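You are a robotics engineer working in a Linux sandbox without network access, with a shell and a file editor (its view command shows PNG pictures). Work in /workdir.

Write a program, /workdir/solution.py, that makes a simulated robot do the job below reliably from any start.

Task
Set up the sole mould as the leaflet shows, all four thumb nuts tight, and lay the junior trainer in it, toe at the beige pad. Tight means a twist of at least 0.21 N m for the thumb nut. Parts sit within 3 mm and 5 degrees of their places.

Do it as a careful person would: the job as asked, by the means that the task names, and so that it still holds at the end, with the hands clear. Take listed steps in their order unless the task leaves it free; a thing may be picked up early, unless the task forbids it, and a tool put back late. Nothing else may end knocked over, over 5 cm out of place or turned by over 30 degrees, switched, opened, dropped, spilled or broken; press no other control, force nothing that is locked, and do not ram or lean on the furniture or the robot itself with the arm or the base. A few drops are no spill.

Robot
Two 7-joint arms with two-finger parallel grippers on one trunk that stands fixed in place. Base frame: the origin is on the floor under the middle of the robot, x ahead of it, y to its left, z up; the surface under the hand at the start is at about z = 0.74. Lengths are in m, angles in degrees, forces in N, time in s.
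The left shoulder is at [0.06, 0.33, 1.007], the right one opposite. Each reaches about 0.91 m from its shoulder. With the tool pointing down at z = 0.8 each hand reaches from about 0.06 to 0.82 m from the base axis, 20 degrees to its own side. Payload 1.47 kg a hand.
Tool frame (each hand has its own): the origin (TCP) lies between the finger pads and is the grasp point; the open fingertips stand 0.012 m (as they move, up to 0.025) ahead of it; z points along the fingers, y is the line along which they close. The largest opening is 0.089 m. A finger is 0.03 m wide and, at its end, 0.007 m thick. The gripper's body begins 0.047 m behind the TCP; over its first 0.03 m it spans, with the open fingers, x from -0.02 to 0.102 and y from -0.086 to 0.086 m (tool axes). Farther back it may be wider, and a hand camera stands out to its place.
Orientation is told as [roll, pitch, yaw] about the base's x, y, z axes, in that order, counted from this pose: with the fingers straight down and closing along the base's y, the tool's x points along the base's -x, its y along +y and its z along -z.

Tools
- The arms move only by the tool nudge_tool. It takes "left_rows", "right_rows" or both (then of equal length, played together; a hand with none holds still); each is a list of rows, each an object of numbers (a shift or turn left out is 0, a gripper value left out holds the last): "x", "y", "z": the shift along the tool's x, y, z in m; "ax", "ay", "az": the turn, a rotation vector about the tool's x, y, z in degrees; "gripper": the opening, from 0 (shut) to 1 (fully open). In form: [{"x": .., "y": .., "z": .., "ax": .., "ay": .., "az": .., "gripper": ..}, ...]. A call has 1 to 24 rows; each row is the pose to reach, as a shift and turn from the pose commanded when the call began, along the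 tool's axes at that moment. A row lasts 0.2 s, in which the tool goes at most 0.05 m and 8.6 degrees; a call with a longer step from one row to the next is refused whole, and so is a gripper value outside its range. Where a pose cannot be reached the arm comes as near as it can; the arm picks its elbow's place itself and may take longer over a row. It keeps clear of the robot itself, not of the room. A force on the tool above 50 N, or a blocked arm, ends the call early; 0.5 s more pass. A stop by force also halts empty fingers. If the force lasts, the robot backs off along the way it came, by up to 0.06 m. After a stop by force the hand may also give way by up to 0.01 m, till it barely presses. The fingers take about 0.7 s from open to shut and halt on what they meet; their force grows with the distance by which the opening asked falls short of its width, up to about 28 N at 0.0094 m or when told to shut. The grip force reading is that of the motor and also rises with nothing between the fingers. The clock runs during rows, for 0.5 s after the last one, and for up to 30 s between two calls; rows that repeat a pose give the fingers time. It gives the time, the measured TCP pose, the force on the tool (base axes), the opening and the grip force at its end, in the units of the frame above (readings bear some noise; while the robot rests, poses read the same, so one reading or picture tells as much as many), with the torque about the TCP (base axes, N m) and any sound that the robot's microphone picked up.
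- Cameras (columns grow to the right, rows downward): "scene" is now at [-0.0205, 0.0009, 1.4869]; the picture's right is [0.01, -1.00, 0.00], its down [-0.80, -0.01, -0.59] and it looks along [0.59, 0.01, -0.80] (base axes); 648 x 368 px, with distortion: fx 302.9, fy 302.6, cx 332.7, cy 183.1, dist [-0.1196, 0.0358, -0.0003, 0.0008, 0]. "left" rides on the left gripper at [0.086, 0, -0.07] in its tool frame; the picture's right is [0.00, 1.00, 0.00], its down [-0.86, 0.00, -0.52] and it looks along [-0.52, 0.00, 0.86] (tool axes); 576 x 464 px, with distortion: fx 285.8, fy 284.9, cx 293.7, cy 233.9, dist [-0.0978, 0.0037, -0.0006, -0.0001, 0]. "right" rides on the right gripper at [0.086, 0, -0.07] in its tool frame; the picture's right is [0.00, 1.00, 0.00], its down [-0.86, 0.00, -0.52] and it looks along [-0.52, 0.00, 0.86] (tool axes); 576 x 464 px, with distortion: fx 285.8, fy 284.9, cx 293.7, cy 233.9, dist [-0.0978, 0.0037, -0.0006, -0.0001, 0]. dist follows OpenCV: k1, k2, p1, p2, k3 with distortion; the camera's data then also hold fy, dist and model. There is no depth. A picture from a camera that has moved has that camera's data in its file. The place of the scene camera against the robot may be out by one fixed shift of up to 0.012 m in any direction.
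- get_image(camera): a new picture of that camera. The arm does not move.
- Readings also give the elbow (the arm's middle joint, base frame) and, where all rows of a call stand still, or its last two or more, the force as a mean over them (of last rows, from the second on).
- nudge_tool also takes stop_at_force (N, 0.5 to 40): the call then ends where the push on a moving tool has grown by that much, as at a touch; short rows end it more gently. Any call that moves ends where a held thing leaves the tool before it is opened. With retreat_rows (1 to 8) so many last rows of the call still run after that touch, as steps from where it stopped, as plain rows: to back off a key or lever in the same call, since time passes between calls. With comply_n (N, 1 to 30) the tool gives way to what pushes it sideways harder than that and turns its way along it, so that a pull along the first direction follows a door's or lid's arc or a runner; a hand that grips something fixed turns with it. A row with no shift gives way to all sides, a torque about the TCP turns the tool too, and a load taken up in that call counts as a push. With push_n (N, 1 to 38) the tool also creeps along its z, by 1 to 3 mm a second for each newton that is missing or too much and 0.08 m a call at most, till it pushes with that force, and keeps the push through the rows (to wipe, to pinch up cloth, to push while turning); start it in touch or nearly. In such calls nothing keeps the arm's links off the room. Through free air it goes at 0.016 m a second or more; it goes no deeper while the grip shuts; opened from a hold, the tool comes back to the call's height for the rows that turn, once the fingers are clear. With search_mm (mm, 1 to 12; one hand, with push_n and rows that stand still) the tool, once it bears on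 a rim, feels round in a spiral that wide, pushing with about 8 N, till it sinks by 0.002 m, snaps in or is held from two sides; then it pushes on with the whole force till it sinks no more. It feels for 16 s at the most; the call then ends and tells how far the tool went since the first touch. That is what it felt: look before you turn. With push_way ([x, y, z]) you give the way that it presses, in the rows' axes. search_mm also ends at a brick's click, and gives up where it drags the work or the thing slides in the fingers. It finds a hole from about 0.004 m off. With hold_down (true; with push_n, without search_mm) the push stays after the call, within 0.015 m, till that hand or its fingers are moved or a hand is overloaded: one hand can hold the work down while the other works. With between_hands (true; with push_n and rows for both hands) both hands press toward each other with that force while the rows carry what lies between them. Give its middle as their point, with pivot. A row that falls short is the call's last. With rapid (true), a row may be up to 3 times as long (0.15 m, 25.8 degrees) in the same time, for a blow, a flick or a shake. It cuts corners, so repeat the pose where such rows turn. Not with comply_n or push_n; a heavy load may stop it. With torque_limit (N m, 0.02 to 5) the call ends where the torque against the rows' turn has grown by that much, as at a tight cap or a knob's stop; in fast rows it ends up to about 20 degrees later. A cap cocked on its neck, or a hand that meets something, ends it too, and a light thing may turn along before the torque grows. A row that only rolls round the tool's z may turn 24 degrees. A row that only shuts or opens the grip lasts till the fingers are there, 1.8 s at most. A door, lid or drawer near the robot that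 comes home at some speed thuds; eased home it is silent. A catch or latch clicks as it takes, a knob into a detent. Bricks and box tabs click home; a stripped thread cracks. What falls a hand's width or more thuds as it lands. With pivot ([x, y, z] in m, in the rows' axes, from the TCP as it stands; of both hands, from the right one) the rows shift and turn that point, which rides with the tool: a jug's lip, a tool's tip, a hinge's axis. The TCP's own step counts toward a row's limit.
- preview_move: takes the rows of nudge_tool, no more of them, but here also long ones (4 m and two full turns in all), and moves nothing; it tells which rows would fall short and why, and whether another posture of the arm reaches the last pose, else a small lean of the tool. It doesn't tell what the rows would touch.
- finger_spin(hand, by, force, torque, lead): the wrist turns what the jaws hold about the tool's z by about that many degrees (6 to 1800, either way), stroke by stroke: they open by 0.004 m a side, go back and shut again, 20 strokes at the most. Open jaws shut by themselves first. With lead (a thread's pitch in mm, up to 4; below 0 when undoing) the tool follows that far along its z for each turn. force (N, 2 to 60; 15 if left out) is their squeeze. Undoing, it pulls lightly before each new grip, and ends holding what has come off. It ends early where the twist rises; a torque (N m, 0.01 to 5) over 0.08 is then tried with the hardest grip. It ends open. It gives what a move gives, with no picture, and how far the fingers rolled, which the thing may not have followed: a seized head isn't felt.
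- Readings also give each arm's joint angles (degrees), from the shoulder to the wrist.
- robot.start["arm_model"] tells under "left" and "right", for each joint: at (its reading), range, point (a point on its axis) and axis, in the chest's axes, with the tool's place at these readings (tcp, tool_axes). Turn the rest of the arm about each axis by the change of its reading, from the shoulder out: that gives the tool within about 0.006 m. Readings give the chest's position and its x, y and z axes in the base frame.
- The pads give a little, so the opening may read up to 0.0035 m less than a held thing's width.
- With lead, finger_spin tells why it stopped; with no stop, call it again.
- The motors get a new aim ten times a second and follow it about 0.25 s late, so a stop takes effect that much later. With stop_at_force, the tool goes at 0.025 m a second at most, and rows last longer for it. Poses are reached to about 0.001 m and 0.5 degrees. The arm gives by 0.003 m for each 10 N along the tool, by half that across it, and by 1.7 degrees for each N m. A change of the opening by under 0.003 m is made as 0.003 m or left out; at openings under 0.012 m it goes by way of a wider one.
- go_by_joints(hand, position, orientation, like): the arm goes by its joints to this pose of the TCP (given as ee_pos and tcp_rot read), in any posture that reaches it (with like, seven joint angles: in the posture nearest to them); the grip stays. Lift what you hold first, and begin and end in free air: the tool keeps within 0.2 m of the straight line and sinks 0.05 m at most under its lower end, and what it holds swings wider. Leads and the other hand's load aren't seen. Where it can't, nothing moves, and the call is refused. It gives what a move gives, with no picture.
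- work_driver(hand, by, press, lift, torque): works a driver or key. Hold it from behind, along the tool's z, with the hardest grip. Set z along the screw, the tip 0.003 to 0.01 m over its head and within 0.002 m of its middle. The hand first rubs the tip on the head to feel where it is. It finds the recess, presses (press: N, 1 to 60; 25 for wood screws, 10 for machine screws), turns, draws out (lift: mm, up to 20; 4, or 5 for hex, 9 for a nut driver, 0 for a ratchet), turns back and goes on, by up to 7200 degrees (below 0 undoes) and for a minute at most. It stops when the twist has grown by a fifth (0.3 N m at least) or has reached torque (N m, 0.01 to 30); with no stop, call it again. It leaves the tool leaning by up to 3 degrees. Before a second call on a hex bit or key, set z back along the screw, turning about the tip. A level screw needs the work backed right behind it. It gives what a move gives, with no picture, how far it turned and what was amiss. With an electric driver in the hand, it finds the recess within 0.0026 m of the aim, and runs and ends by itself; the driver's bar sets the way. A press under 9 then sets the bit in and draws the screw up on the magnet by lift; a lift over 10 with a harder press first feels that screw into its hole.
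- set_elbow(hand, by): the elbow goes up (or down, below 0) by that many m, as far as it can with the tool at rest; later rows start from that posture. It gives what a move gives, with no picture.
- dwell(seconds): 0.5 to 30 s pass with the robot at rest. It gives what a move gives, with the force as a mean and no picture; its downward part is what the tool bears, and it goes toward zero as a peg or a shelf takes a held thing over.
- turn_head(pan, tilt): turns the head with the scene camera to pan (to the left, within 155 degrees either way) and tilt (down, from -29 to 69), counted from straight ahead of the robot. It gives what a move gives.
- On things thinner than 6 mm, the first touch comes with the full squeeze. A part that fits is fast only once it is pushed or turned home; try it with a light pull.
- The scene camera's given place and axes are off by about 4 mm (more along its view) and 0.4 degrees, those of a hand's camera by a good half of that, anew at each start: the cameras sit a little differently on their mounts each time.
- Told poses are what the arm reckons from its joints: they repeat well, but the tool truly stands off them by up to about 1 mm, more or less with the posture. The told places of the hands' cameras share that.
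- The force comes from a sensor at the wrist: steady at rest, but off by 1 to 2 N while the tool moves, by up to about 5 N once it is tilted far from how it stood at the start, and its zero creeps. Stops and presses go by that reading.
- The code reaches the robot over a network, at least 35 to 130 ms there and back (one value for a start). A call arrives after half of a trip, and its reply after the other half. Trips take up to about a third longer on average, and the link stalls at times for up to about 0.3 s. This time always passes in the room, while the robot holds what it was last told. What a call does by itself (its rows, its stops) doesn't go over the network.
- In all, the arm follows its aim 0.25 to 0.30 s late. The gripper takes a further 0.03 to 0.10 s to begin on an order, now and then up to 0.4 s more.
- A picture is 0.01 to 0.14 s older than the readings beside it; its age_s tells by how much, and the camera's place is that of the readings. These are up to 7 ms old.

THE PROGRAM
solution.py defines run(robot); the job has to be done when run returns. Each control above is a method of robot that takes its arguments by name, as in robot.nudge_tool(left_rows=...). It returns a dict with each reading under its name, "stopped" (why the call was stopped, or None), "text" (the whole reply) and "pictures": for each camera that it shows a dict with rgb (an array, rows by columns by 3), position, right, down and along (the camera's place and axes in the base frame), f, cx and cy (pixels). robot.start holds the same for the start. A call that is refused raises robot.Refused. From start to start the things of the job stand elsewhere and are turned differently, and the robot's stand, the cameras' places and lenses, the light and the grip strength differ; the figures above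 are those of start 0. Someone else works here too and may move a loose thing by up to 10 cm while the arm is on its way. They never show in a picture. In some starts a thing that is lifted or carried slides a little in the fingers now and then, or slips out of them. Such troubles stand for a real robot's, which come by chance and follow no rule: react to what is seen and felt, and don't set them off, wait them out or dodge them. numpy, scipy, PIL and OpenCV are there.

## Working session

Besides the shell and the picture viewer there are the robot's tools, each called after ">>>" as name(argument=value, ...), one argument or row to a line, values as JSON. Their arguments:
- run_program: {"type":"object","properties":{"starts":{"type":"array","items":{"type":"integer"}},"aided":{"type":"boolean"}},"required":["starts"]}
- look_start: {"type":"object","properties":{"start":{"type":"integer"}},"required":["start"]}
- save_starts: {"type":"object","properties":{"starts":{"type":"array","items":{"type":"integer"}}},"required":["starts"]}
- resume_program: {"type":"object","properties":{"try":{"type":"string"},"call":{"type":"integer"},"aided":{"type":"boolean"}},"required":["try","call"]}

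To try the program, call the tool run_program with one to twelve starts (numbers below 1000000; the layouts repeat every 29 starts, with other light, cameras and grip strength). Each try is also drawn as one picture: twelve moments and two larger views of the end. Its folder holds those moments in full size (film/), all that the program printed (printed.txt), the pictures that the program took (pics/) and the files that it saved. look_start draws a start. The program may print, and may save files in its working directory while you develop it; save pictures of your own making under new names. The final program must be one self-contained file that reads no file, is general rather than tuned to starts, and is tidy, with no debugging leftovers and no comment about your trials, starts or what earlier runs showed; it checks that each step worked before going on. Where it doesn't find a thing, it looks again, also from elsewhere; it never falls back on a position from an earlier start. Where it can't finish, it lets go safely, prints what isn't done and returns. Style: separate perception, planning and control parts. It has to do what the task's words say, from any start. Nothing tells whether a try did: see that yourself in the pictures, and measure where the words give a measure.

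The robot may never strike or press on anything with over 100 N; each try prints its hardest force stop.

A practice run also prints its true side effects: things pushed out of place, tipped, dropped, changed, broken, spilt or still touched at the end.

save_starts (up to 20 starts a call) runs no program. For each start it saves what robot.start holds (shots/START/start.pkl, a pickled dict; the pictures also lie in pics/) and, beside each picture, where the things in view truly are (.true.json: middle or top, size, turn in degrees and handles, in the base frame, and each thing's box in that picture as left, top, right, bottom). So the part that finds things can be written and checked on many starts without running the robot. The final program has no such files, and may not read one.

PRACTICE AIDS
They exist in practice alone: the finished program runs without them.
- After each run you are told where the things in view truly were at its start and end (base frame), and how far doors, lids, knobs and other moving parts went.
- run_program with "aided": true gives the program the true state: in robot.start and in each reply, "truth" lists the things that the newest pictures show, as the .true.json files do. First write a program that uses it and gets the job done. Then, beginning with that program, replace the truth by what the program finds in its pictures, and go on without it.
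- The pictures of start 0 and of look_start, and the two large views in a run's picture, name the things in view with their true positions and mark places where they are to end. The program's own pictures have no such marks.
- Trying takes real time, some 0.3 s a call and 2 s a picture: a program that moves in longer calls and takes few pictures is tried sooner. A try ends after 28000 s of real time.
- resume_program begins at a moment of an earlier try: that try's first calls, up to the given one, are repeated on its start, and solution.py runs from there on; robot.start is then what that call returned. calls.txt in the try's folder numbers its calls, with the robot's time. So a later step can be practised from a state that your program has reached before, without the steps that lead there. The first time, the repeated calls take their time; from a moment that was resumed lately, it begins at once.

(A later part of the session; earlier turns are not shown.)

```bash
cd /workdir && cat dev/parts/d_kin.py dev/parts/e_planner.py
```

```text
# ======================================================================================
# Planning
# ======================================================================================

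SHOULDERS = {"left": np.array([0.06, 0.33, 1.007]), "right": np.array([0.06, -0.33, 1.007])}
UPPER_ARM, FOREARM = 0.2977, 0.3512
WRIST_BACK, WRIST_ASIDE = 0.247, 0.076      # the wrist's middle, from the TCP
REACH = 0.641                               # of the wrist's middle, from the shoulder


def lean_of(pose):
    """The level rotation vector that takes a tool pointing straight down to this direction."""
    axis = np.cross(-UP, pose[:3, 2])
    return unit(axis) * np.degrees(np.arctan2(np.linalg.norm(axis), -pose[2, 2]))


def wrist_of(hand, position, along):
    """The wrist's middle from the shoulder, and the direction across the tool away from the shoulder."""
    flange = position - WRIST_BACK * along - SHOULDERS[hand]
    outward = unit(flange - (flange * along).sum(-1, keepdims=True) * along)
    return flange - WRIST_ASIDE * outward, outward


def posture(hand, poses):
    """For tool poses: the arm's stretch (m), the wrist's bend and its roll (0 with the camera outward)."""
    across, along, position = poses[..., :3, 0], poses[..., :3, 2], poses[..., :3, 3]
    wrist, outward = wrist_of(hand, position, along)
    stretch = np.linalg.norm(wrist, axis=-1)
    corner = np.arccos(np.clip((FOREARM ** 2 + stretch ** 2 - UPPER_ARM ** 2) / (2 * FOREARM * stretch), -1, 1))
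    bend = np.degrees(np.arctan2((wrist * outward).sum(-1), (wrist * along).sum(-1)) - corner) - 12.7
    roll = np.degrees(np.arctan2((np.cross(outward, across) * along).sum(-1), (outward * across).sum(-1)))
    return stretch, bend, roll


def tool_pose(hand, position, lean=np.zeros(3), roll=0.0):
    along = turn(lean) @ -UP
    across = turn(along * roll) @ wrist_of(hand, np.asarray(position), along)[1]
    return make_pose(position, np.column_stack([across, np.cross(along, across), along]))


def within_reach(hand, pose):
    """The pose, drawn level toward the shoulder as far as the arm needs."""
    wrist = wrist_of(hand, pose[:3, 3], pose[:3, 2])[0]
    excess = np.linalg.norm(wrist[:2]) - np.sqrt((REACH + 0.003) ** 2 - wrist[2] ** 2)
    return shifted(pose, -unit(wrist * (1, 1, 0)) * max(excess, 0))


def sweep(hand, stops, roll, step=0.042, angle=7.5):
    """Rows through the stops, along which the wrist goes on from this roll without crossing its seam."""
    marks = []
    for before, stop in zip(stops[:1] + stops, stops):
        plain = posture(hand, stop)[2]
        roll = roll + wrap(plain - roll) if gap(before, stop)[1] < 15 else plain
        marks.append(np.r_[stop[:3, 3], lean_of(stop), roll])
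    rows = []
    for start, end in itertools.pairwise(marks):
        def poses(count):
            return [tool_pose(hand, mark[:3], mark[3:6], mark[6]) for mark in np.linspace(start, end, count + 1)]

        pace = max((np.array(gap(*pair)) / (step, angle)).max() for pair in itertools.pairwise(poses(6)))
        rows += [within_reach(hand, pose) for pose in poses(int(6 * pace) + 1)[1:]]
    return rows


def camera_above(x, y, height, heading):
    """A tool pose in which the free part of the picture looks straight down on (x, y)."""
    rotation = turn(UP * heading) @ turn((0, -15, 0)) @ np.diag([1.0, -1.0, -1.0])
    return make_pose(np.array([x, y, TABLE_Z + height]) - rotation @ CAMERA_PLACE, rotation)


def camera_toward(hand, point, distance, roll, lean):
    """A tool pose with the point amid the free part of the picture; a lean lifts the camera's side."""
    rotation = tool_pose(hand, point, roll=roll)[:3, :3] @ turn((0, lean, 0))
    sight = CAMERA_PLACE + distance * turn((0, -15, 0)) @ UP
    return make_pose(point - rotation @ sight, rotation)


def side_of(hand):
    return 1 if hand == "left" else -1


def parking_pose(hand):
    return tool_pose(hand, (0.51, 0.56 * side_of(hand), 1.03))


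def survey_poses(hand):
    """Views of this hand's half of the table, from its end to the middle."""
    side = side_of(hand)
    return [camera_above(0.6, side * y + 0.03, 0.38, 90 * side) for y in (0.52, 0.32, 0.12)]


def calibration_poses(hand, point):
    """Views of a point at very different rolls, leans and distances."""
    ways = ((0.24, 135, 0), (0.26, 70, 28), (0.21, 0, 0), (0.26, -70, 28), (0.24, -135, 0))
    return [camera_toward(hand, point, distance, roll * side_of(hand), lean) for distance, roll, lean in ways]


def search_poses(hand, point):
    """Views of a point from several sides."""
    ways = ((0.27, 0, 15), (0.25, 70, 5), (0.25, -70, 5))
    return [within_reach(hand, camera_toward(hand, point, *way)) for way in ways]


LEANS = (0, 8, -8, 16, -16, 24, -24, 32, -32, 40, -40, 48, -48, 55, -55)
HOVER = 0.007           # above the guides, where a thing is lined up
LIFT = 0.04             # straight up from where it lay
LEAST_ROOM = 1.4
RELEASE = 0.006         # the fingers open by this much to let go


@dataclass(eq=False)
class Grip:
    pose: np.ndarray        # of the tool, in the thing's frame
    width: float
    lean: float = 0.0
    cost: float = 0.0


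@cache
def grips(shape):
    """All ways to hold a shape: at each site, either way round, leaning about the line of closing."""
    outline = along_outline(shape.bulk[-1][0], 0, 0.5)[:, :3]
    pad = np.array([(x, 0, z) for x in range(-15, 16) for z in range(-39, 1)]) * MM
    found = []
    for site, side, lean in itertools.product(shape.sites, (-90, 90), LEANS):
        frame = flat_pose(site.x * MM, site.y * MM, site.low * MM, site.heading + side)
        rotation = turn((0, lean, 0)) @ HAND_DOWN
        along, _, height = rotation @ pad.T
        depth = shape.top - site.low * MM
        touching = along[height - height.min() <= depth]
        x, y, _ = apply(inverse(frame), outline).T
        between = y[(np.abs(x) <= np.ptp(touching) / 2) & (np.abs(y) <= site.span * MM / 2)]
        tip = np.array([-(touching.min() + touching.max()) / 2, (between.min() + between.max()) / 2, -height.min()])
        pose = frame @ make_pose(tip - rotation[:, 2] * fingertip(np.ptp(between)), rotation)
        found.append(Grip(pose, np.ptp(between), lean, site.handicap + (lean / 30) ** 2 * (1 + 0.01 / depth)))
    return found


def strain(hand, poses, rise):
    """How awkward tool poses are, with the way straight up from them; infinite if out of reach."""
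    stretch, bend, roll = posture(hand, poses)
    stretch = np.maximum(stretch, posture(hand, make_pose(UP * rise) @ poses)[0])
    cost = 0.8 * (roll / 160) ** 4 + 25 * np.maximum(stretch - 0.625, 0) + 0.3 * np.maximum(15 - bend, 0)
    return np.where((stretch < REACH) & (bend > 3) & (np.abs(roll) < 160), cost, np.inf)


def room_for(points, obstacles):
    """The least room (mm) between the points and the table or any obstacle."""
    least = min(FAR, 3 * (points[:, 2].min() - TABLE_Z) / MM)
    low, high = points.min(0), points.max(0)
    for thing in obstacles:
        reach = thing.shape.extent + FAR * MM
        top = thing.place[2] + thing.shape.top + 0.07 + reach * np.linalg.norm(thing.pose[2, :2])
        if low[2] < top and (low[:2] - reach < thing.place[:2]).all() and (thing.place[:2] < high[:2] + reach).all():
            least = min(least, thing.room(points[points[:, 2] < top]).min())
    return least


def crowding(room):
    return 0.5 * max(4.5 - room, 0) if room >= LEAST_ROOM else np.inf


def take_room(scene, thing, tool, width):
    """The cost of reaching down to a thing among its neighbours, and the best opening for it."""
    shut = room_for(apply(tool, gripper_points(width)), scene.obstacles(without=thing))
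    choices = []
    for extra, handicap in ((0.015, 0.0), (0.010, 0.3), (0.007, 0.6)):
        opening = min(width + extra, FULL_OPENING)
        room = min(shut, room_for(apply(tool, gripper_points(opening)), scene.obstacles()))
        choices.append((crowding(room) + handicap, opening))
        if room >= min(shut, 4.5):
            break
    return min(choices)


def put_room(scene, thing, tool, width):
    """The cost of letting go with the tool at this pose."""
    return crowding(min(room_for(apply(tool, gripper_points(opening)), scene.obstacles(without=thing))
                        for opening in (width, width + RELEASE)))


def cheapest(costs, extra_cost):
    """The index with the least sum of its cost and its extra cost, which is worked out sparingly."""
    best = np.inf, None
    for index in np.argsort(costs):
        if costs[index] >= best[0]:
            break
        best = min(best, (costs[index] + extra_cost(index), index), key=lambda pair: pair[0])
    return best


@dataclass(eq=False)
class Plan:
    """How one hand takes a thing to a seat."""
    hand: str
    thing: Sighting
    grip: Grip
    pick: np.ndarray        # the tool's pose as it takes the thing
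    opening: float
    seat: Seat
    goal: np.ndarray        # the thing's pose in the seat
    cost: float


def seat_poses(scene, hand, seats):
    return [(seat, goal) for seat in seats for goal in seat.shape.alike(scene.moulds[hand] @ seat.pose)]


def plan_put(scene, hand, thing, grip, seats, roll):
    """The best seat for a thing held in this grip, as (cost, seat, the thing's pose there), or None."""
    goals = seat_poses(scene, hand, seats)
    puts = np.array([goal for _, goal in goals]) @ grip.pose
    costs = strain(hand, puts, seats[0].entry + HOVER) + np.abs(posture(hand, puts)[2] - roll) / 400
    cost, best = cheapest(costs, lambda k: put_room(scene, thing, puts[k], grip.width))
    return None if best is None else (cost, *goals[best])


def plan_grip(scene, hand, thing, grip, seats, roll):
    """The best plan with this one grip, or None."""
    picks = np.array(thing.shape.alike(thing.pose)) @ grip.pose
    costs = strain(hand, picks, LIFT) + np.abs(posture(hand, picks)[2] - roll) / 400
    cost, best = cheapest(costs, lambda k: take_room(scene, thing, picks[k], grip.width)[0])
    put = best is not None and plan_put(scene, hand, thing, grip, seats, posture(hand, picks[best])[2])
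    if not put:
        return None
    opening = take_room(scene, thing, picks[best], grip.width)[1]
    return Plan(hand, thing, grip, picks[best], opening, put[1], put[2], grip.cost + cost + put[0])


def plan_direct(scene, things, seats, rolls, barred=()):
    """The best way to take one of the things to one of the seats; rolls holds the hands on offer."""
    shape = seats[0].shape
    tools = np.array([grip.pose for grip in grips(shape)])[:, None]
    choices, bounds, plans = [], [], {}
    for hand in rolls:
        goals = np.array([goal for _, goal in seat_poses(scene, hand, seats)])
        put = strain(hand, goals @ tools, seats[0].entry + HOVER).min(1)
        for thing in things:
            pick = strain(hand, np.array(shape.alike(thing.pose)) @ tools, LIFT).min(1)
            for grip, cost in zip(grips(shape), pick + put):
                if (hand, thing, grip) not in barred:
                    choices.append((hand, thing, grip, seats, rolls[hand]))
                    bounds.append(grip.cost + cost)

    def surplus(index):
        plans[index] = plan_grip(scene, *choices[index])
        return plans[index].cost - bounds[index] if plans[index] else np.inf

    return plans.get(cheapest(bounds, surplus)[1])


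def free_spots(scene, thing, near):
    """Places on the table with room for the thing however it is turned, the best first."""
    cell = scene.grid[0, 1, 0] - scene.grid[0, 0, 0]
    free = scene.table.copy()
    for other in scene.obstacles(without=thing):
        free &= other.room(scene.grid) > 2
    free = cv2.copyMakeBorder(free.astype(np.uint8), 1, 1, 1, 1, cv2.BORDER_CONSTANT)
    spare = cv2.distanceTransform(free, cv2.DIST_L2, 5)[1:-1, 1:-1] * cell - thing.shape.extent
    cost = np.linalg.norm(scene.grid[..., :2] - near[:2], axis=2) + 5 * np.maximum(0.03 - spare, 0)
    cost[spare < 0] = np.inf
    while np.isfinite(cost).any():
        spot = scene.grid[np.unravel_index(cost.argmin(), cost.shape)]
        yield spot
        cost[np.linalg.norm(scene.grid - spot, axis=2) < 0.06] = np.inf


def table_seat(scene, shape, spot, yaw):
    return Seat(shape, inverse(scene.moulds[HANDS[0]]) @ flat_pose(*spot, yaw))


def table_yaws(shape):
    return np.arange(0, 360 / (shape.symmetry or 360), 30)


def plan_relay(scene, thing, seats, rolls, barred=()):
    """A plan that lays the thing on the table so that it can be taken to a seat from there."""
    shape, lies = thing.shape, thing.pose
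    for spot in itertools.islice(free_spots(scene, thing, scene.fixtures[0].place - (0.06, 0, 0)), 8):
        plans = []
        for yaw in table_yaws(shape):
            first = plan_direct(scene, [thing], [table_seat(scene, shape, spot, yaw)], rolls, barred)
            thing.pose = flat_pose(*spot, yaw)
            onward = first and plan_direct(scene, [thing], seats, rolls)
            thing.pose = lies
            if onward:
                first.cost = 0.6 * first.cost + onward.cost + 3
                plans.append(first)
        if plans:
            return min(plans, key=lambda plan: plan.cost)
    return None


def plan_transfer(scene, seats, rolls, barred):
    """The next move toward filling the seats: straight there, or by way of the table if that is better."""
    things = [thing for thing in scene.loose if thing.shape is seats[0].shape]
    plans = [plan_direct(scene, things, seats, rolls, barred)]
    if not plans[0] or plans[0].cost > 9:
        plans += [plan_relay(scene, thing, seats, rolls, barred) for thing in things]
    return min(filter(None, plans), key=lambda plan: plan.cost, default=None)


def plan_set_down(scene, hand, thing, grip, roll):
    """A place on the table near a thing that is held in this grip, as plan_put gives it."""
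    for spot in itertools.islice(free_spots(scene, thing, thing.place), 25):
        spots = [table_seat(scene, thing.shape, spot, yaw) for yaw in table_yaws(thing.shape)]
        if put := plan_put(scene, hand, thing, grip, spots, roll):
            return put
    return None


def lifted_clear(pose, points, obstacles, room=24):
    """The tool's pose, raised until the points on the tool have this much room."""
    while room_for(apply(pose, points), obstacles) < room:
        pose = raised(pose, 0.004)
    return pose


def route(hand, start, goal, roll, points, obstacles):
    """Rows from start to goal that rise as far as the points on the tool need to pass over everything."""
    for z in np.arange(min(start[2, 3], goal[2, 3]), TABLE_Z + 0.36, 0.012):
        over = [within_reach(hand, raised(pose, max(z - pose[2, 3], 0))) for pose in (start, goal)]
        if all(room_for(apply(row, points), obstacles) > 36 for row in over + sweep(hand, over, roll)):
            break
    return sweep(hand, [start, over[0], over[0], over[1], over[1], goal], roll)


def descent(height, entry):
    """Heights on the way down into a seat: close together where the thing may touch."""
    heights = []
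    while height > 0.0005:
        near = min(abs(height - entry), height) < 0.005
        height = max(height - (0.002 if near else 0.004), 0.0)
        heights.append(height)
    return heights


@dataclass
class Strokes:
    """How a hand turns a nut: its grip, the heading at which a stroke begins, and the stroke's length."""
    hand: str
    grip: Grip
    heading: float
    length: float


def plan_strokes(scene, seat):
    """The hand and lean that turn the nut in this seat in the longest strokes."""
    headings, plans = np.arange(360, -360, -15), []
    for hand, grip in itertools.product(HANDS, grips(NUT)[:len(LEANS)]):
        tools = np.array([scene.moulds[hand] @ seat.pose @ flat_pose(0, 0, 0, yaw) @ grip.pose for yaw in headings])
        free = np.isfinite(strain(hand, tools, 0.02)) & (np.abs(posture(hand, tools)[2]) < 145)
        if abs(grip.lean) > 40 or free.sum() < 10:
            continue
        for k in np.nonzero(free[:24])[0]:
            low = raised(tools[k], (NUT_DOWN - THREAD_START) * MM)
            free[k::24] = np.isfinite(put_room(scene, scene.fitted[seat], low, grip.width + 0.004))
        for first in range(24):
            length = min(30 * ((np.argmin(np.r_[free[first:], False]) - 1) // 2), 270)
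            if length >= 60:
                plans.append((grip.cost + 240 / length, Strokes(hand, grip, headings[first], length)))
    return min(plans, key=lambda pair: pair[0], default=(0, None))[1]
```

```bash
cd /workdir && cat dev/parts/f_control.py dev/parts/g_job.py
```

```text
# ======================================================================================
# Control
# ======================================================================================

ROW_NAMES = ("x", "y", "z", "ax", "ay", "az")
MOST_ROWS = 24
TOUCH = 4.5             # N, ends a guarded move
GIVE = 0.15 * MM        # of the arm, for each newton from the side


class Mishap(Exception):
    """A step went wrong in a way that a new look and another try may put right."""


class Arm:
    """One arm with its gripper and camera."""

    def __init__(self, robot, hand):
        self.robot, self.hand, self.readings = robot, hand, robot.start
        self.aim = self.pose          # the pose last commanded
        self.mount = np.eye(4)        # the camera's true pose against its told one
        self.table_colour = None

    def reading(self, name):
        return np.asarray(self.readings[f"{self.hand}_{name}"], float)

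    @property
    def pose(self):
        rotation = Rotation.from_euler("xyz", self.reading("tcp_rot"), degrees=True).as_matrix()
        return make_pose(self.reading("ee_pos"), rotation @ HAND_DOWN)

    @property
    def opening(self):
        return float(self.reading("gripper_width"))

    @property
    def roll(self):
        """The wrist's roll, counted on the same side of its seam as the last joint."""
        joint = -side_of(self.hand) * self.reading("joint angles")[6]
        return joint + wrap(posture(self.hand, self.aim)[2] - joint)

    def twist(self, point):
        """The torque on the tool about the upright line through the point."""
        return (self.reading("ft_torque") + np.cross(self.pose[:3, 3] - point, self.reading("force")))[2]

    def look(self):
        picture = self.robot.get_image(camera=self.hand)["pictures"][self.hand]
        return View(picture, self.opening, self.mount, self.table_colour)

    def look_from(self, pose):
        self.move(pose)
        return self.look()

    def _rows(self, poses, opening):
        steps = [inverse(self.aim) @ pose for pose in poses]
        grip = {} if opening is None else {"gripper": float(np.clip(opening / FULL_OPENING, 0, 1))}
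        rows = [dict(zip(ROW_NAMES, np.r_[step[:3, 3], turn_vector(step)].tolist()), **grip) for step in steps]
        return {f"{self.hand}_rows": rows}

    def follow(self, poses, opening=None, **options):
        """Plays the poses as rows and tells whether the tool got to the last."""
        for first in range(0, len(poses), MOST_ROWS):
            batch = poses[first:first + MOST_ROWS]
            self.readings = self.robot.nudge_tool(**self._rows(batch, opening), **options)
            distance, angle = gap(self.pose, batch[-1])
            if self.readings["stopped"] or distance > 0.004 or angle > 2.5:
                self.aim = self.pose
                return False
            self.aim = blend(batch[-1], self.pose, 0.5)
        return True

    def move(self, *goals, opening=None):
        return self.follow(sweep(self.hand, [self.aim, *goals], self.roll), opening)

    def slide(self, goal, step, opening=None, **options):
        """A straight move in rows no longer than the step."""
        return self.follow(line(self.aim, goal, step), opening, **options)

    def feel(self, goal, step, force=TOUCH):
        """A straight move that ends at a touch."""
        return self.slide(goal, step, stop_at_force=force)

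    def grip(self, opening):
        self.follow([self.aim], opening)

    def travel(self, goal, points, obstacles, opening=None):
        """Takes the points on the tool over the obstacles to the goal."""
        if not self.follow(route(self.hand, self.aim, goal, self.roll, points, obstacles), opening):
            raise Mishap(f"the {self.hand} arm did not get through ({self.readings['stopped']})")

    def lift_elbow(self):
        """In free air, brings an elbow that has swung far aside back over the arm."""
        joints = self.reading("joint angles")
        if abs(joints[2]) > 55:
            offset = self.pose[:3, 3] - SHOULDERS[self.hand]
            inward = -side_of(self.hand) * np.degrees(np.arctan2(offset[1], offset[0]))
            with suppress(self.robot.Refused):
                self.readings = self.robot.go_by_joints(
                    hand=self.hand, position=self.reading("ee_pos").tolist(),
                    orientation=self.reading("tcp_rot").tolist(), like=[inward, 0, 0, 90, 0, 80, 0])
                self.aim = self.pose


class Load:
    """A thing in an arm's grip."""

    def __init__(self, arm, thing, width):
        self.arm, self.thing, self.width = arm, thing, width
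        self.hold = inverse(arm.pose) @ thing.pose        # the thing's pose in the tool frame

    @property
    def pose(self):
        return self.arm.pose @ self.hold

    @property
    def held(self):
        return abs(self.arm.opening + 0.001 - self.width) < 0.005

    @property
    def grip(self):
        return Grip(inverse(self.hold), self.width)

    @property
    def points(self):
        return np.vstack([gripper_points(self.width), apply(self.hold, self.thing.shape.underside)])

    def tool_for(self, pose):
        return pose @ inverse(self.hold)

    def measure(self):
        """Sees how the thing sits between the fingers."""
        view = self.arm.look()
        seen = find_held(self.thing.shape, self.pose, self.arm.pose, view)
        if not self.held or seen.support < 0.4:
            raise Mishap(f"the {self.thing.shape.name} is not in the fingers as it was taken")
        self.hold, self.thing.pose = inverse(self.arm.pose) @ seen.pose, seen.pose
        return view

    def carry(self, pose, obstacles):
        """Takes the thing to a place above the pose from which it can go straight down."""
        points = self.points
        self.arm.travel(lifted_clear(self.tool_for(pose), points, obstacles), points, obstacles)

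    def line_up(self, pose):
        """Brings the thing to the pose by eye."""
        for _ in range(4):
            self.arm.slide(self.tool_for(pose), 0.01)
            self.measure()
            feet = self.thing.shape.foot[:, :3]
            if np.abs(apply(self.pose, feet) - apply(pose, feet)).max(0) @ (1, 1, 0.2) < 0.0011:
                return

    def lower(self, goal, entry):
        """Lowers the thing along its guides, giving way to them, and tells how high above the goal it ends."""
        arm, idle = self.arm, self.arm.reading("force")
        height = self.pose[2, 3] - goal[2, 3]
        for _ in range(6):
            before = height
            arm.follow([raised(arm.aim, z - height) for z in descent(height, entry)], stop_at_force=TOUCH)
            height = self.pose[2, 3] - goal[2, 3]
            if height < 0.0015 or height > min(before - 0.0007, entry - 0.0015) or not self.held:
                break
            arm.slide(shifted(arm.aim, (arm.reading("force") - idle) * (GIVE, GIVE, 0)), 0.002)
        return height

    def insert(self, goal, entry):
        """Puts the thing over its guides and down; where it lands on them, it tries a little aside."""
        for aside in ((0, 0), (0, 0), (1, 0), (-1, 0), (0, 1), (0, -1), (1, 1), (-1, -1), (1, -1), (-1, 1)):
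            self.line_up(shifted(goal, np.r_[np.array(aside) * 0.0011, entry + HOVER]))
            height = self.lower(goal, entry)
            if height < max(entry - 0.004, 0.003):
                return
        raise Mishap(f"the {self.thing.shape.name} does not go in")

    def let_go(self):
        """Opens the fingers a little and draws them straight up."""
        self.thing.pose = self.pose
        self.arm.grip(self.width + RELEASE)
        self.arm.slide(within_reach(self.arm.hand, raised(self.arm.aim, 0.045)), 0.015)


class Spinner:
    """Turns a nut down its stud with the fingers."""

    def __init__(self, arm, stud, strokes, opening):
        self.arm, self.stud, self.strokes, self.opening = arm, stud, strokes, opening
        self.angle = 0.0        # of the hand, from the start of a stroke
        self.turned = 0.0       # of the nut, in all

    def nut_pose(self, further=0.0):
        sunk = min((self.turned + further) / 360 * THREAD_PITCH, (THREAD_START - NUT_DOWN) * MM)
        return raised(self.stud, -sunk)

    def _tool(self, angle, further=0.0):
        return self.nut_pose(further) @ flat_pose(0, 0, 0, -angle) @ self.strokes.grip.pose

    def _swing(self, by, gripping, fast=False, **options):
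        """Turns the hand about the stud and tells whether it got all the way."""
        fast = fast and not self.strokes.grip.lean
        steps = np.linspace(0, by, int(abs(by) / (20 if fast else 7.5)) + 2)[1:]
        done = self.arm.follow([self._tool(self.angle + step, step * gripping) for step in steps],
                               rapid=fast, **options)
        reached = -yaw_of(inverse(self.stud) @ self.arm.aim @ inverse(self.strokes.grip.pose))
        made = by / 2 + wrap(reached - self.angle - by / 2)
        self.angle += made
        self.turned += made * gripping
        return done

    def _new_grip(self, squeeze):
        """Opens, goes back by whole flats of the nut and closes again; gives the idle torque reading."""
        self.arm.grip(self.opening)
        self._swing(-30 * ((self.angle + 5) // 30), gripping=False, fast=True)
        idle = self.arm.twist(self.stud[:3, 3])
        self.arm.grip(squeeze)
        return idle

    def engage(self):
        return self.arm.feel(self._tool(0.0), 0.004)

    def run_down(self):
        """Turns with a light grip until the nut bears on the plate."""
        while self.turned < 3600:
            self._new_grip(self.strokes.grip.width - 0.006)
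            free = self._swing(self.strokes.length - self.angle, gripping=True, fast=True, torque_limit=0.1)
            if not free and self.turned > 1500:
                return True
        return False

    def draw_tight(self, torque):
        """Turns on in small steps with the hardest grip until the wrist feels the torque."""
        for _ in range(8):
            idle = self._new_grip(0)
            while self.angle < self.strokes.length:
                twist = self.arm.twist(self.stud[:3, 3]) - idle
                if twist >= torque:
                    return True
                self._swing(2.0 if twist > torque / 2 else 5.0, gripping=True)
        return False

    def leave(self):
        self.arm.grip(self.opening)
        self.arm.slide(within_reach(self.arm.hand, raised(self.arm.aim, 0.04)), 0.015)


# ======================================================================================
# The job
# ======================================================================================

TIGHT = 0.28            # N m, with a margin over what is asked
SEATED = (0.0025, 4.0)  # how far from its seat a part may be, and by what angle


class Stuck(Exception):
    """The job cannot go on."""


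class Job:
    def __init__(self, robot):
        self.arms = {hand: Arm(robot, hand) for hand in HANDS}
        self.scene = None
        self.load = None
        self.tight = set()

    def do(self):
        self.survey()
        for step in MOULD_STEPS + [NUT_SEATS]:
            self.fill(step)
        for seat in NUT_SEATS:
            self.tighten(seat)
        self.fill(TRAINER_SEATS)

    # ---- getting about

    def go(self, arm, pose, opening=None):
        """Takes an empty hand to the pose, or as far above it as is clear."""
        obstacles = self.scene.obstacles() if self.scene else []
        points = np.vstack([gripper_points(arm.opening), gripper_points(opening or arm.opening)])
        arm.travel(within_reach(arm.hand, lifted_clear(pose, points, obstacles)), points, obstacles, opening)

    def park(self, arm):
        if gap(arm.pose, parking_pose(arm.hand))[0] > 0.02:
            self.go(arm, parking_pose(arm.hand))
            arm.lift_elbow()

    def use(self, hand):
        """The arm of this hand, with the other one out of its way."""
        for arm in self.arms.values():
            if arm.hand != hand or abs(arm.reading("joint angles")[2]) > 70:
                self.park(arm)
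        return self.arms[hand]

    # ---- looking

    def survey(self):
        """Looks the table over with both hands, and sets each camera right against the mould."""
        views, moulds = [], {}
        for hand in HANDS:
            arm = self.use(hand)
            wide = [arm.look_from(pose) for pose in survey_poses(hand)]
            arm.table_colour = np.median([view.table_colour for view in wide], axis=0)
            rough = (moulds.get(HANDS[0]) or self.seek_mould(arm, wide)).pose
            close = [arm.look_from(pose) for pose in calibration_poses(hand, apply(rough, UP * MOULD.top))]
            useful = [view for view in wide + close if judge(MOULD, rough, [view]).shown > 0.55]
            arm.mount, moulds[hand] = calibrate(useful, rough)
            if moulds[hand].support < FAIR_SUPPORT:
                raise Stuck("the mould could not be measured")
            for view in wide:
                view.pose = view.told @ arm.mount
            views += wide
        self.scene = Scene(views, moulds)

    @staticmethod
    def seek_mould(arm, views):
        elsewhere = (arm.look_from(camera_above(x, y, 0.38, 90 * side_of(arm.hand)))
                     for x, y in ((0.6, 0.02), (0.55, -0.12), (0.5, 0.25)))
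        for view in itertools.chain(views[::-1], elsewhere):
            if mould := find_mould(view):
                return mould
        raise Stuck("the mould was not found")

    def search(self, shape, last_seen=None):
        """Looks for missing things of this shape: where one was last seen, then all over the table."""
        nearest = sorted(HANDS, key=lambda hand: last_seen is not None and last_seen[1] * side_of(hand) < 0)
        poses = [] if last_seen is None else [(nearest[0], pose) for pose in search_poses(nearest[0], last_seen)]
        poses += [(hand, pose) for hand in nearest for pose in survey_poses(hand)[::-1]]
        poses += [(hand, pose) for hand in nearest for x in (0.45, 0.75) for y in (0.12, 0.42)
                  for pose in search_poses(hand, np.array([x, y * side_of(hand), TABLE_Z]))[:2]]
        for hand, pose in poses:
            if not self.scene.missing(shape):
                return
            arm = self.use(hand)
            with suppress(Mishap):
                self.go(arm, pose, FULL_OPENING)
            self.scene.take_in([arm.look()])

    # ---- moving the parts

    def fill(self, step):
        """Brings things of one kind into all the seats of this step."""
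        shape, barred, last_seen = step[0].shape, set(), None
        for _ in range(2 * len(step) + 8):
            empty = [seat for seat in step if seat not in self.scene.fitted]
            if not empty:
                return
            self.search(shape, last_seen)
            plan = plan_transfer(self.scene, empty, {hand: arm.roll for hand, arm in self.arms.items()}, barred)
            if not plan:
                raise Stuck(f"no {shape.name} was found that a hand can take")
            try:
                self.transfer(plan, empty if plan.seat in empty else [plan.seat], barred)
            except Mishap:
                self.empty_hand()
            last_seen = plan.thing.place * (1, 1, 0) + UP * TABLE_Z
        raise Stuck(f"a {shape.name} could not be put in")

    def transfer(self, plan, seats, barred):
        arm, thing = self.use(plan.hand), plan.thing
        plan = self.close_in(arm, plan, seats)
        barred.add((plan.hand, thing, plan.grip))
        self.take(arm, plan)
        barred.discard((plan.hand, thing, plan.grip))
        seat, goal = self.bring(seats)
        self.load.insert(goal, seat.entry)
        self.release()
        if seat.entry and thing in self.scene.loose:
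            distance, angle = min(gap(thing.pose, pose) for pose in thing.shape.alike(goal))
            if distance > SEATED[0] or (angle if thing.shape.symmetry else tilt_of(thing.pose)) > SEATED[1]:
                raise Mishap(f"the {thing.shape.name} is not down in its seat")
            thing.pose = goal
            self.scene.loose.remove(thing)
            self.scene.fitted[seat] = thing

    def close_in(self, arm, plan, seats):
        """Brings the open fingers just above the thing, looking on the way; gives the plan as it then is."""
        thing = plan.thing
        for back in (0.06, 0.0):
            above = lifted_clear(plan.pick, gripper_points(plan.opening), self.scene.obstacles())
            self.go(arm, above @ make_pose((0, 0, -back)), plan.opening)
            believed = thing.pose
            self.scene.check_up(arm.look(), thing, self.scene.moulds[arm.hand][2, 3])
            if thing not in self.scene.loose or gap(thing.pose, believed)[0] > 0.008:
                raise Mishap(f"the {thing.shape.name} has been moved")
            plan = plan_grip(self.scene, arm.hand, thing, plan.grip, seats, arm.roll)
            if not plan:
                raise Mishap(f"there is no room to take the {thing.shape.name} that way")
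        return plan

    def take(self, arm, plan):
        thing = plan.thing
        above = raised(plan.pick, arm.aim[2, 3] - plan.pick[2, 3])
        arm.move(above, opening=plan.opening)
        if not arm.feel(plan.pick, 0.004) and arm.pose[2, 3] - plan.pick[2, 3] > 0.002:
            arm.slide(above, 0.01)
            raise Mishap(f"the fingers met something on the way to the {thing.shape.name}")
        self.load = Load(arm, thing, plan.grip.width)
        arm.grip(0)
        if not self.load.held:
            raise Mishap(f"the fingers missed the {thing.shape.name}")
        arm.slide(raised(arm.aim, LIFT), 0.012)
        self.load.measure()

    def bring(self, seats):
        """Carries the load over the best of the seats, as it is held."""
        load, arm = self.load, self.load.arm
        for _ in range(3):
            put = plan_put(self.scene, arm.hand, load.thing, load.grip, seats, arm.roll)
            if not put:
                break
            _, seat, goal = put
            hold = load.hold
            load.carry(raised(goal, seat.entry + HOVER), self.scene.obstacles(without=load.thing))
            load.measure()
            if np.all(np.array(gap(hold, load.hold)) < (0.002, 2.5)):
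                return seat, goal
        raise Mishap(f"the {load.thing.shape.name} cannot be put in as it is held")

    def release(self):
        """Lets the load go and sees where it has come to rest."""
        load, self.load = self.load, None
        load.let_go()
        thing = load.thing
        seen = find_near(thing.shape, thing.pose, load.arm.look(), 0.008)
        thing.pose = seen.pose
        if seen.support < FAIR_SUPPORT:
            self.scene.loose.remove(thing)

    def empty_hand(self):
        """Lays what the hand still holds on the table, or else notes that it has gone."""
        load = self.load
        if not load:
            return
        arm, thing = load.arm, load.thing
        with suppress(Mishap):
            if load.held and (put := plan_set_down(self.scene, arm.hand, thing, load.grip, arm.roll)):
                load.carry(put[2], self.scene.obstacles(without=thing))
                load.lower(put[2], 0.0)
        self.release()

    # ---- the nuts

    def tighten(self, seat):
        """Runs the nut down its stud stroke by stroke and draws it tight."""
        strokes = plan_strokes(self.scene, seat)
        if not strokes:
            raise Stuck("no hand can turn one of the thumb nuts")
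        arm, nut = self.use(strokes.hand), self.scene.fitted[seat]
        opening = strokes.grip.width + 0.008
        stud = self.scene.moulds[arm.hand] @ seat.pose @ flat_pose(0, 0, 0, strokes.heading)
        self.go(arm, stud @ strokes.grip.pose, opening)
        spinner = Spinner(arm, stud, strokes, opening)
        if spinner.engage() and spinner.run_down() and spinner.draw_tight(TIGHT):
            self.tight.add(seat)
        spinner.leave()
        nut.pose = spinner.nut_pose()
        if seat not in self.tight:
            raise Stuck("a thumb nut could not be tightened")

    def withdraw(self):
        self.empty_hand()
        for arm in self.arms.values():
            with suppress(Mishap):
                self.park(arm)

    def left_to_do(self):
        fitted = self.scene.fitted if self.scene else {}
        undone = [f"{seat.shape.name} not in place" for step in MOULD_STEPS + [NUT_SEATS, TRAINER_SEATS]
                  for seat in step if seat not in fitted]
        return undone + ["thumb nut not tight" for seat in NUT_SEATS if seat not in self.tight]


def run(robot):
    job = Job(robot)
    try:
        job.do()
    except (Stuck, Mishap, robot.Refused) as trouble:
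        print(f"Stopped: {trouble}.")
    job.withdraw()
    undone = job.left_to_do()
    print("Not done: " + ", ".join(dict.fromkeys(undone)) + "." if undone else "The mould is set up and the trainer lies in it.")
```

```bash
cd /workdir && cat dev/log.py dev/build.py dev/rv.py dev/t11.py dev/t5.py
```

```text
# ---- DEV LOGGING (not part of the final program)
import time as _t, pickle as _pk, traceback as _tb, os as _os, base64 as _b64, zlib as _z
np.set_printoptions(precision=2,suppress=True,linewidth=220)
_F=open('log.txt','w'); _S={'n':0,'t':0,'truth':{}, 'job':None}
def L(*a): print('[%d %.0fs]'%(_S['n'],_S['t']),*a,file=_F,flush=True)
def _pp(P): return '%s yaw %.1f tilt %.1f'%(P[:3,3]*1000,yaw_of(P),tilt_of(P))
def _dd(A,B): return '%s %s'%((B[:3,3]-A[:3,3])*1000,turn_vector(B[:3,:3]@A[:3,:3].T))
class _R:
    def __init__(s,r): s.r=r; s.start=r.start; s.Refused=r.Refused
    def __getattr__(s,name):
        def f(**k):
            try: out=getattr(s.r,name)(**k)
            except s.Refused as e:
                _S['n']+=1; L('REFUSED',name,str(e)[:300]); raise
            _S['n']+=1; _S['t']=out.get('time',_S['t'])
            if name=='get_image':
                _S['last']=out.get('truth')
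                for t in out.get('truth') or []:
                    if 'centre' in t: _S['truth'].setdefault(t['name'],[]).append((_S['n'],t['centre'],t.get('yaw'),t.get('tilt')))
            elif name!='preview_move':
                h='left' if 'left_rows' in k or k.get('hand')=='left' else 'right'
                rows=k.get(h+'_rows',[]); snd={a:b for a,b in out.items() if 'sound' in a or 'heard' in a or 'microphone' in a}
                L('   .',name[:5],h[0],len(rows),{a:b for a,b in k.items() if 'rows' not in a and a!='hand'} or '',np.array(out[h+'_ee_pos'])*1000,'F',out[h+'_force'],'T',out[h+'_ft_torque'],'w',out[h+'_gripper_width'],out[h+'_finger_force'],'j',np.round(out[h+'_joint angles']).astype(int),('STOP '+out['stopped'][:150]) if out['stopped'] else '',('SOUND %s'%snd) if snd else '')
            return out
        return f
_NM={'sole pad':'brown sole pad'}
def _true(sh,P):
    c=apply(P,UP*sh.top/2); T=[t for t in _S.get('last') or [] if t['name']==_NM.get(sh.name,sh.name) and 'centre' in t]
    if not T: return ''
    t=min(T,key=lambda t:np.linalg.norm(c-t['centre'])); p=360/max(1,sh.symmetry)
    return 'vs truth %s %.1f tilt %s'%((c-t['centre'])*1000,(yaw_of(P)-t['yaw']+p/2)%p-p/2,t.get('tilt'))
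def _wrap(owner,name,post=None,pre=None):
    f=owner[name] if isinstance(owner,dict) else getattr(owner,name)
    def g(*a,**k):
        t=_t.process_time(); c=pre(*a,**k) if pre else None
        r=f(*a,**k)
        if post: post(r,c,_t.process_time()-t,*a,**k)
        return r
    if isinstance(owner,dict): owner[name]=g
    else: setattr(owner,name,g)
_G=globals(); _REC=[]
def _rec(kind,shape,view,**k): _REC.append(dict(kind=kind,n=_S['n'],shape=shape.name,pose=view.pose,told=view.told,colour=view.table_colour,opening=_S['opening'],truth=_S.get('last'),**k))
_wrap(Arm,'look',lambda r,c,dt,arm:_S.update(opening=arm.opening))
_wrap(_G,'find_held',lambda r,c,dt,sh,e,tool,v:(_rec('held',sh,v,expected=e,tool=tool,got=r.pose),L('  held',sh.name,'sup %.2f shown %.2f'%(r.support,r.shown),'d(tool)',_dd(inverse(tool)@e,inverse(tool)@r.pose),_true(sh,r.pose),'%.1fs'%dt)))
_wrap(_G,'find_near',lambda r,c,dt,sh,e,v,*a:(_rec('near',sh,v,expected=e,got=r.pose),L('  near',sh.name,'sup %.2f shown %.2f'%(r.support,r.shown),'d',_dd(e,r.pose),_true(sh,r.pose),'%.1fs'%dt)))
_wrap(Scene,'check_up',lambda r,c,dt,s,v,t,f:(_rec('check',t.shape,v,expected=c[0],got=t.pose),L('  check',t.shape.name,'d',_dd(c[0],t.pose),'sup %.2f'%judge(t.shape,t.pose,[v]).support,_true(t.shape,t.pose),'LOST %s'%[x.shape.name for x in c[1] if x not in s.loose] if any(x not in s.loose for x in c[1]) else '','%.1fs'%dt)),lambda s,v,t,f:(t.pose,list(s.loose)))
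_wrap(Scene,'take_in',lambda r,c,dt,s,*a,**k:L('  take_in',[(x.shape.name,_pp(x.pose),round(x.support,2)) for x in s.loose if x not in c] if c else len(s.loose),'missing',{sh.name:s.missing(sh) for sh in STOCK if s.missing(sh)},'%.1fs'%dt),lambda s,*a,**k:list(s.loose))
_wrap(_G,'calibrate',lambda r,c,dt,v,m:L('calib',len(v),r[0][:3,3]*1000,turn_vector(r[0]),_pp(r[1].pose),'%.2f'%r[1].support,'%.1fs'%dt))
def _state(job):
    sc=job.scene; seats_=[s for st in MOULD_STEPS+[NUT_SEATS,TRAINER_SEATS] for s in st]
    odd=lambda t:(t.shape.name,t.shape.colour,t.shape.height,t.shape.outline,t.shape.bulk,t.pose)
    return dict(moulds=sc.moulds,mould=sc.fixtures[0].pose,fix=[odd(t) for t in sc.fixtures[1:]],rails=[odd(t) for t in sc.rails],table=sc.table,
      loose=[(t.shape.name,t.pose) for t in sc.loose],fitted=[(seats_.index(s),t.pose) for s,t in sc.fitted.items()],tight=[seats_.index(s) for s in job.tight],
      arms={h:(a.mount,a.table_colour) for h,a in job.arms.items()})
def _scene(d):
    sc=Scene.__new__(Scene); seats_=[s for st in MOULD_STEPS+[NUT_SEATS,TRAINER_SEATS] for s in st]; m={s.name:s for s in STOCK}
    odd=lambda n,c,h,o,b,p:Sighting(Shape(n,c,h,o,bulk=b),p)
    sc.moulds=d['moulds']; sc.fixtures=[Sighting(MOULD,d['mould'])]+[odd(*x) for x in d['fix']]; sc.rails=[odd(*x) for x in d['rails']]
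    sc.table=d['table']; sc.grid=level_grid((0.3,-0.7),(1.0,0.7),0.004,TABLE_Z)
    sc.loose=[Sighting(m[n],p) for n,p in d['loose']]; sc.fitted={seats_[k]:Sighting(seats_[k].shape,p) for k,p in d['fitted']}
    return sc,{seats_[k] for k in d['tight']}
_ST={}; _MV=[]
_wrap(Arm,'_rows',lambda r,c,dt,a,poses,o:_MV.append(dict(n=_S['n']+1,hand=a.hand,aim=a.aim,before=a.pose,last=poses[-1],rows=len(poses),stopped=a.readings['stopped'])))
def _snap(*a,**k):
    _ST[_S['n']]=_state(_S['job']); _pk.dump(_ST,open('states.pkl','wb')); _pk.dump(_REC,open('rec.pkl','wb')); _pk.dump(_MV,open('moves.pkl','wb'))
def _plan(p,c,dt,sc,seats_,*a):
    if not p: return L('PLAN none',seats_[0].shape.name)
    k=grips(p.thing.shape).index(p.grip)
    L('PLAN',p.thing.shape.name,p.hand,'site %d lean %d cost %.1f open +%.0f'%(k//(2*len(LEANS)),p.grip.lean,p.cost,(p.opening-p.grip.width)*1000),_pp(p.thing.pose),'->',_pp(p.goal),'' if p.seat in seats_ else 'RELAY','%.1fs'%dt)
_wrap(_G,'plan_transfer',_plan,_snap)
_wrap(_G,'plan_strokes',lambda r,c,dt,*a:L('STROKES',r and (r.hand,r.grip.lean,r.heading,r.length),'%.1fs'%dt),_snap)
_wrap(Load,'lower',lambda r,c,dt,s,g,e:L('  lower from',c,'to %.1f of %.1f'%(r*1000,e*1000),_dd(g,s.pose)),lambda s,g,e:_dd(g,s.pose))
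_wrap(Spinner,'leave',lambda r,c,dt,s:L('  nut turned %.0f'%s.turned))
def _mi(s,*a): Exception.__init__(s,*a); L('MISHAP',*a); _S.setdefault('mis',[]).append((_S['n'],a[0][:60]))
Mishap.__init__=_mi
_wrap(Job,'__init__',lambda r,c,dt,s,*a:_S.update(job=s))
_run=run
def run(robot):
    t=_t.time(); L('cpus',_os.cpu_count())
    try: _run(_R(robot))
    except Exception: L(_tb.format_exc()); print(_tb.format_exc()[-400:])
    if _S['job'].scene: _snap()
    _pk.dump(_S['truth'],open('truth.pkl','wb'))
    L('END'); print('t=%.0f calls %d cpu %.0f'%(_S['t'],_S['n'],_t.process_time()),[(n,m[4:40]) for n,m in _S.get('mis',[])[:8]])
import glob,sys
src=''.join(open(f).read() for f in sorted(glob.glob('/workdir/dev/parts/*.py')))
open('/workdir/dev/sol.py','w').write(src.rstrip()+'\n')
if len(sys.argv)>1:
    extra=''.join('\n\n'+open('/workdir/dev/'+f).read() for f in sys.argv[1:] if f!='final')
    open('/workdir/solution.py','w').write(src.rstrip()+'\n'+extra)
from t_det import *; from mont import mont; import glob, os
np.set_printoptions(precision=2,suppress=True,linewidth=200)
SH={s.name:s for s in list(STOCK)+[MOULD]}
def rdir(run): return glob.glob(f'/workdir/runs/{run}*')[0] if not os.path.isdir(f'/workdir/runs/{run}') else f'/workdir/runs/{run}'
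def pic(run,n):
    ns=[int(l.split()[0]) for l in open(rdir(run)+'/calls.txt') if 'get_image' in l]
    fs=sorted((f for f in glob.glob(f'{rdir(run)}/pics/*.png') if '/000_' not in f),key=lambda f:int(os.path.basename(f).split('_')[0]))
    f=fs[ns.index(n)-len(ns)]; d=json.load(open(f[:-3]+'json')); d['rgb']=cv2.imread(f)[...,::-1]; return d
def recs(run): return pickle.load(open(f'{rdir(run)}/rec.pkl','rb'))
def view(run,r):
    v=View(pic(run,r['n']),r['opening'],table_colour=r['colour']); v.told=r['told']; v.pose=r['pose']; return v
def crop(v,S,size=330,extra=(),pad=1.5):
    uv=v.project(apply(S[0].pose,S[0].shape.edges[:,:3])); uv=uv[uv[:,0]>-90]; lo,hi=np.maximum(uv.min(0),0),np.minimum(uv.max(0),(576,464))
    c=(lo+hi)/2; h=max((hi-lo).max()/2*pad,30); h=min(h,260); sc=size/2/h
    A=np.array([[sc,0,size/2-c[0]*sc],[0,sc,size/2-c[1]*sc]])
    im=cv2.warpAffine(np.clip(v.image,0,255).astype(np.uint8)[...,::-1],A,(size,size),flags=cv2.INTER_CUBIC)
    for s,col in zip(S,[(0,0,255),(0,255,0),(255,0,255)]):
        e=s.shape.edges_from(apply(inverse(s.pose),v.pose[:3,3]),True); P=apply(s.pose,e[:,:3])
        for u,w in v.project(P)[v.shows(P)]@A[:,:2].T+A[:,2]: cv2.circle(im,(int(u*16),int(w*16)),14,col,-1,16,4)
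    return im
def show(run,ns,size=400,cols=4):
    R={r['n']:r for r in recs(run)}; ims=[]
    for n in ns:
        r=R[n]; v=view(run,r); im=crop(v,[Sighting(SH[r['shape']],r['got']),Sighting(SH[r['shape']],r['expected'])],size)
        cv2.putText(im,'%d %s'%(n,r['kind']),(4,16),0,0.55,(255,255,0),1); ims.append(im)
    cv2.imwrite('/workdir/tmp/a.png',mont(ims,cols))
if __name__=='__main__': show(sys.argv[1],[int(x) for x in sys.argv[2:]],size=int(os.environ.get('SZ',400)),cols=int(os.environ.get('C',4)))
from rv import *
import re
def offsets(run):
    st=pickle.load(open(rdir(run)+'/states.pkl','rb')); return list(st.values())[0]['moulds']
def nearest(r,sh,P):
    T=[t for t in r['truth'] if NAMES.get(t['name']) is sh]; c=apply(P,UP*sh.top/2)
    return min(T,key=lambda t:np.linalg.norm(c-t['centre']))
for run in sys.argv[1:]:
    mo=offsets(run); R=[r for r in recs(run) if r['n']<260]
    for r in R:
        sh=SH[r['shape']]; v=view(run,r); t=nearest(r,sh,r['got']); fl=mo['left'][2,3] if sh is BLOCK else mo['right'][2,3]
        P=flat_pose(*t['centre'][:2],t['centre'][2]-sh.top/2+fl-.74,t['yaw']); P=min(sh.alike(P),key=lambda p:gap(p,r['got'])[1])
        if r['kind']=='held':
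            if r['n']%3: continue
            T=r['tool']; pads=make_pose(apply(T,UP*.018),T[:3,:3]@turn((0,-slant_of(T),0)))
            f=fit_pose(sh,P,[v],(3,1,.3,.15,.3,1),reaches=(6,4,3,2,1.5),pads=pads); g=fit_pose(sh,f.pose,[v],(5,1,5,.3,10,1),reaches=(3,2,1.5,1.5),pads=pads)
        else:
            f=fit_pose(sh,P,[v],(3,3,.15,.1,.1,3)); g=fit_pose(sh,f.pose,[v],(5,5,8,8,8,8))
        print(r['n'],r['kind'],sh.name[:5],'%.2f'%f.support,(f.place-P[:3,3])*1000,np.array(f.warp),'| free %.2f'%g.support,(g.place-f.place)*1000,'%.1f'%tilt_of(g.pose),np.array(g.warp))
from t2 import *
def rescene(sc):
    m={s.name:s for s in list(STOCK)+[MOULD]}
    for t in sc.things:
        t.shape=m.get(t.shape.name,t.shape)
    return sc
def simulate(sc,say=True):
    out=[]
    for seats_ in MOULD_STEPS+[NUT_SEATS,TRAINER_SEATS]:
        open_=list(seats_)
        n=0
        while open_:
            t=time.time()
            p=plan_transfer(sc,open_,{'left':0,'right':0},set())
            if p is None or n>8:
                print('   NO PLAN',seats_[0].shape.name,[ (x.place*1000,round(yaw_of(x.pose)),round(tilt_of(x.pose))) for x in sc.loose if x.shape is seats_[0].shape]); 
                for x in [x for x in sc.loose if x.shape is seats_[0].shape]:
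                    sc.loose.remove(x); s=open_.pop(); x.pose=sc.moulds['left']@s.pose; sc.fitted[s]=x
                break
            n+=1
            relay=p.seat not in open_
            k=grips(p.thing.shape).index(p.grip); site=k//(2*len(LEANS))
            if say or relay or p.cost>4: print('  %-16s %-5s site %d lean %3d cost %.1f open +%.0f pick %s roll %.0f->%.0f %s %.1fs'%(p.thing.shape.name,p.hand,site,p.grip.lean,p.cost,(p.opening-p.grip.width)*1000,(p.thing.place[:2]*1000).round(),posture(p.hand,p.pick)[2],posture(p.hand,p.goal@p.grip.pose)[2],'RELAY %s'%(p.goal[:2,3]*1000).round() if relay else '',time.time()-t))
            p.thing.pose=p.goal
            if not relay:
                sc.loose.remove(p.thing); sc.fitted[p.seat]=p.thing; open_.remove(p.seat)
        if seats_ is NUT_SEATS:
            for s in NUT_SEATS:
                t=time.time(); st=plan_strokes(sc,s)
                print('  strokes',st and (st.hand,st.grip.lean,st.heading,st.length),'%.1fs'%(time.time()-t))
if __name__=='__main__':
  for s in sys.argv[1:]:
    sc=rescene(pickle.load(open(f'/workdir/tmp/scene{s}.pkl','rb'))); print('start',s)
    simulate(sc)
```

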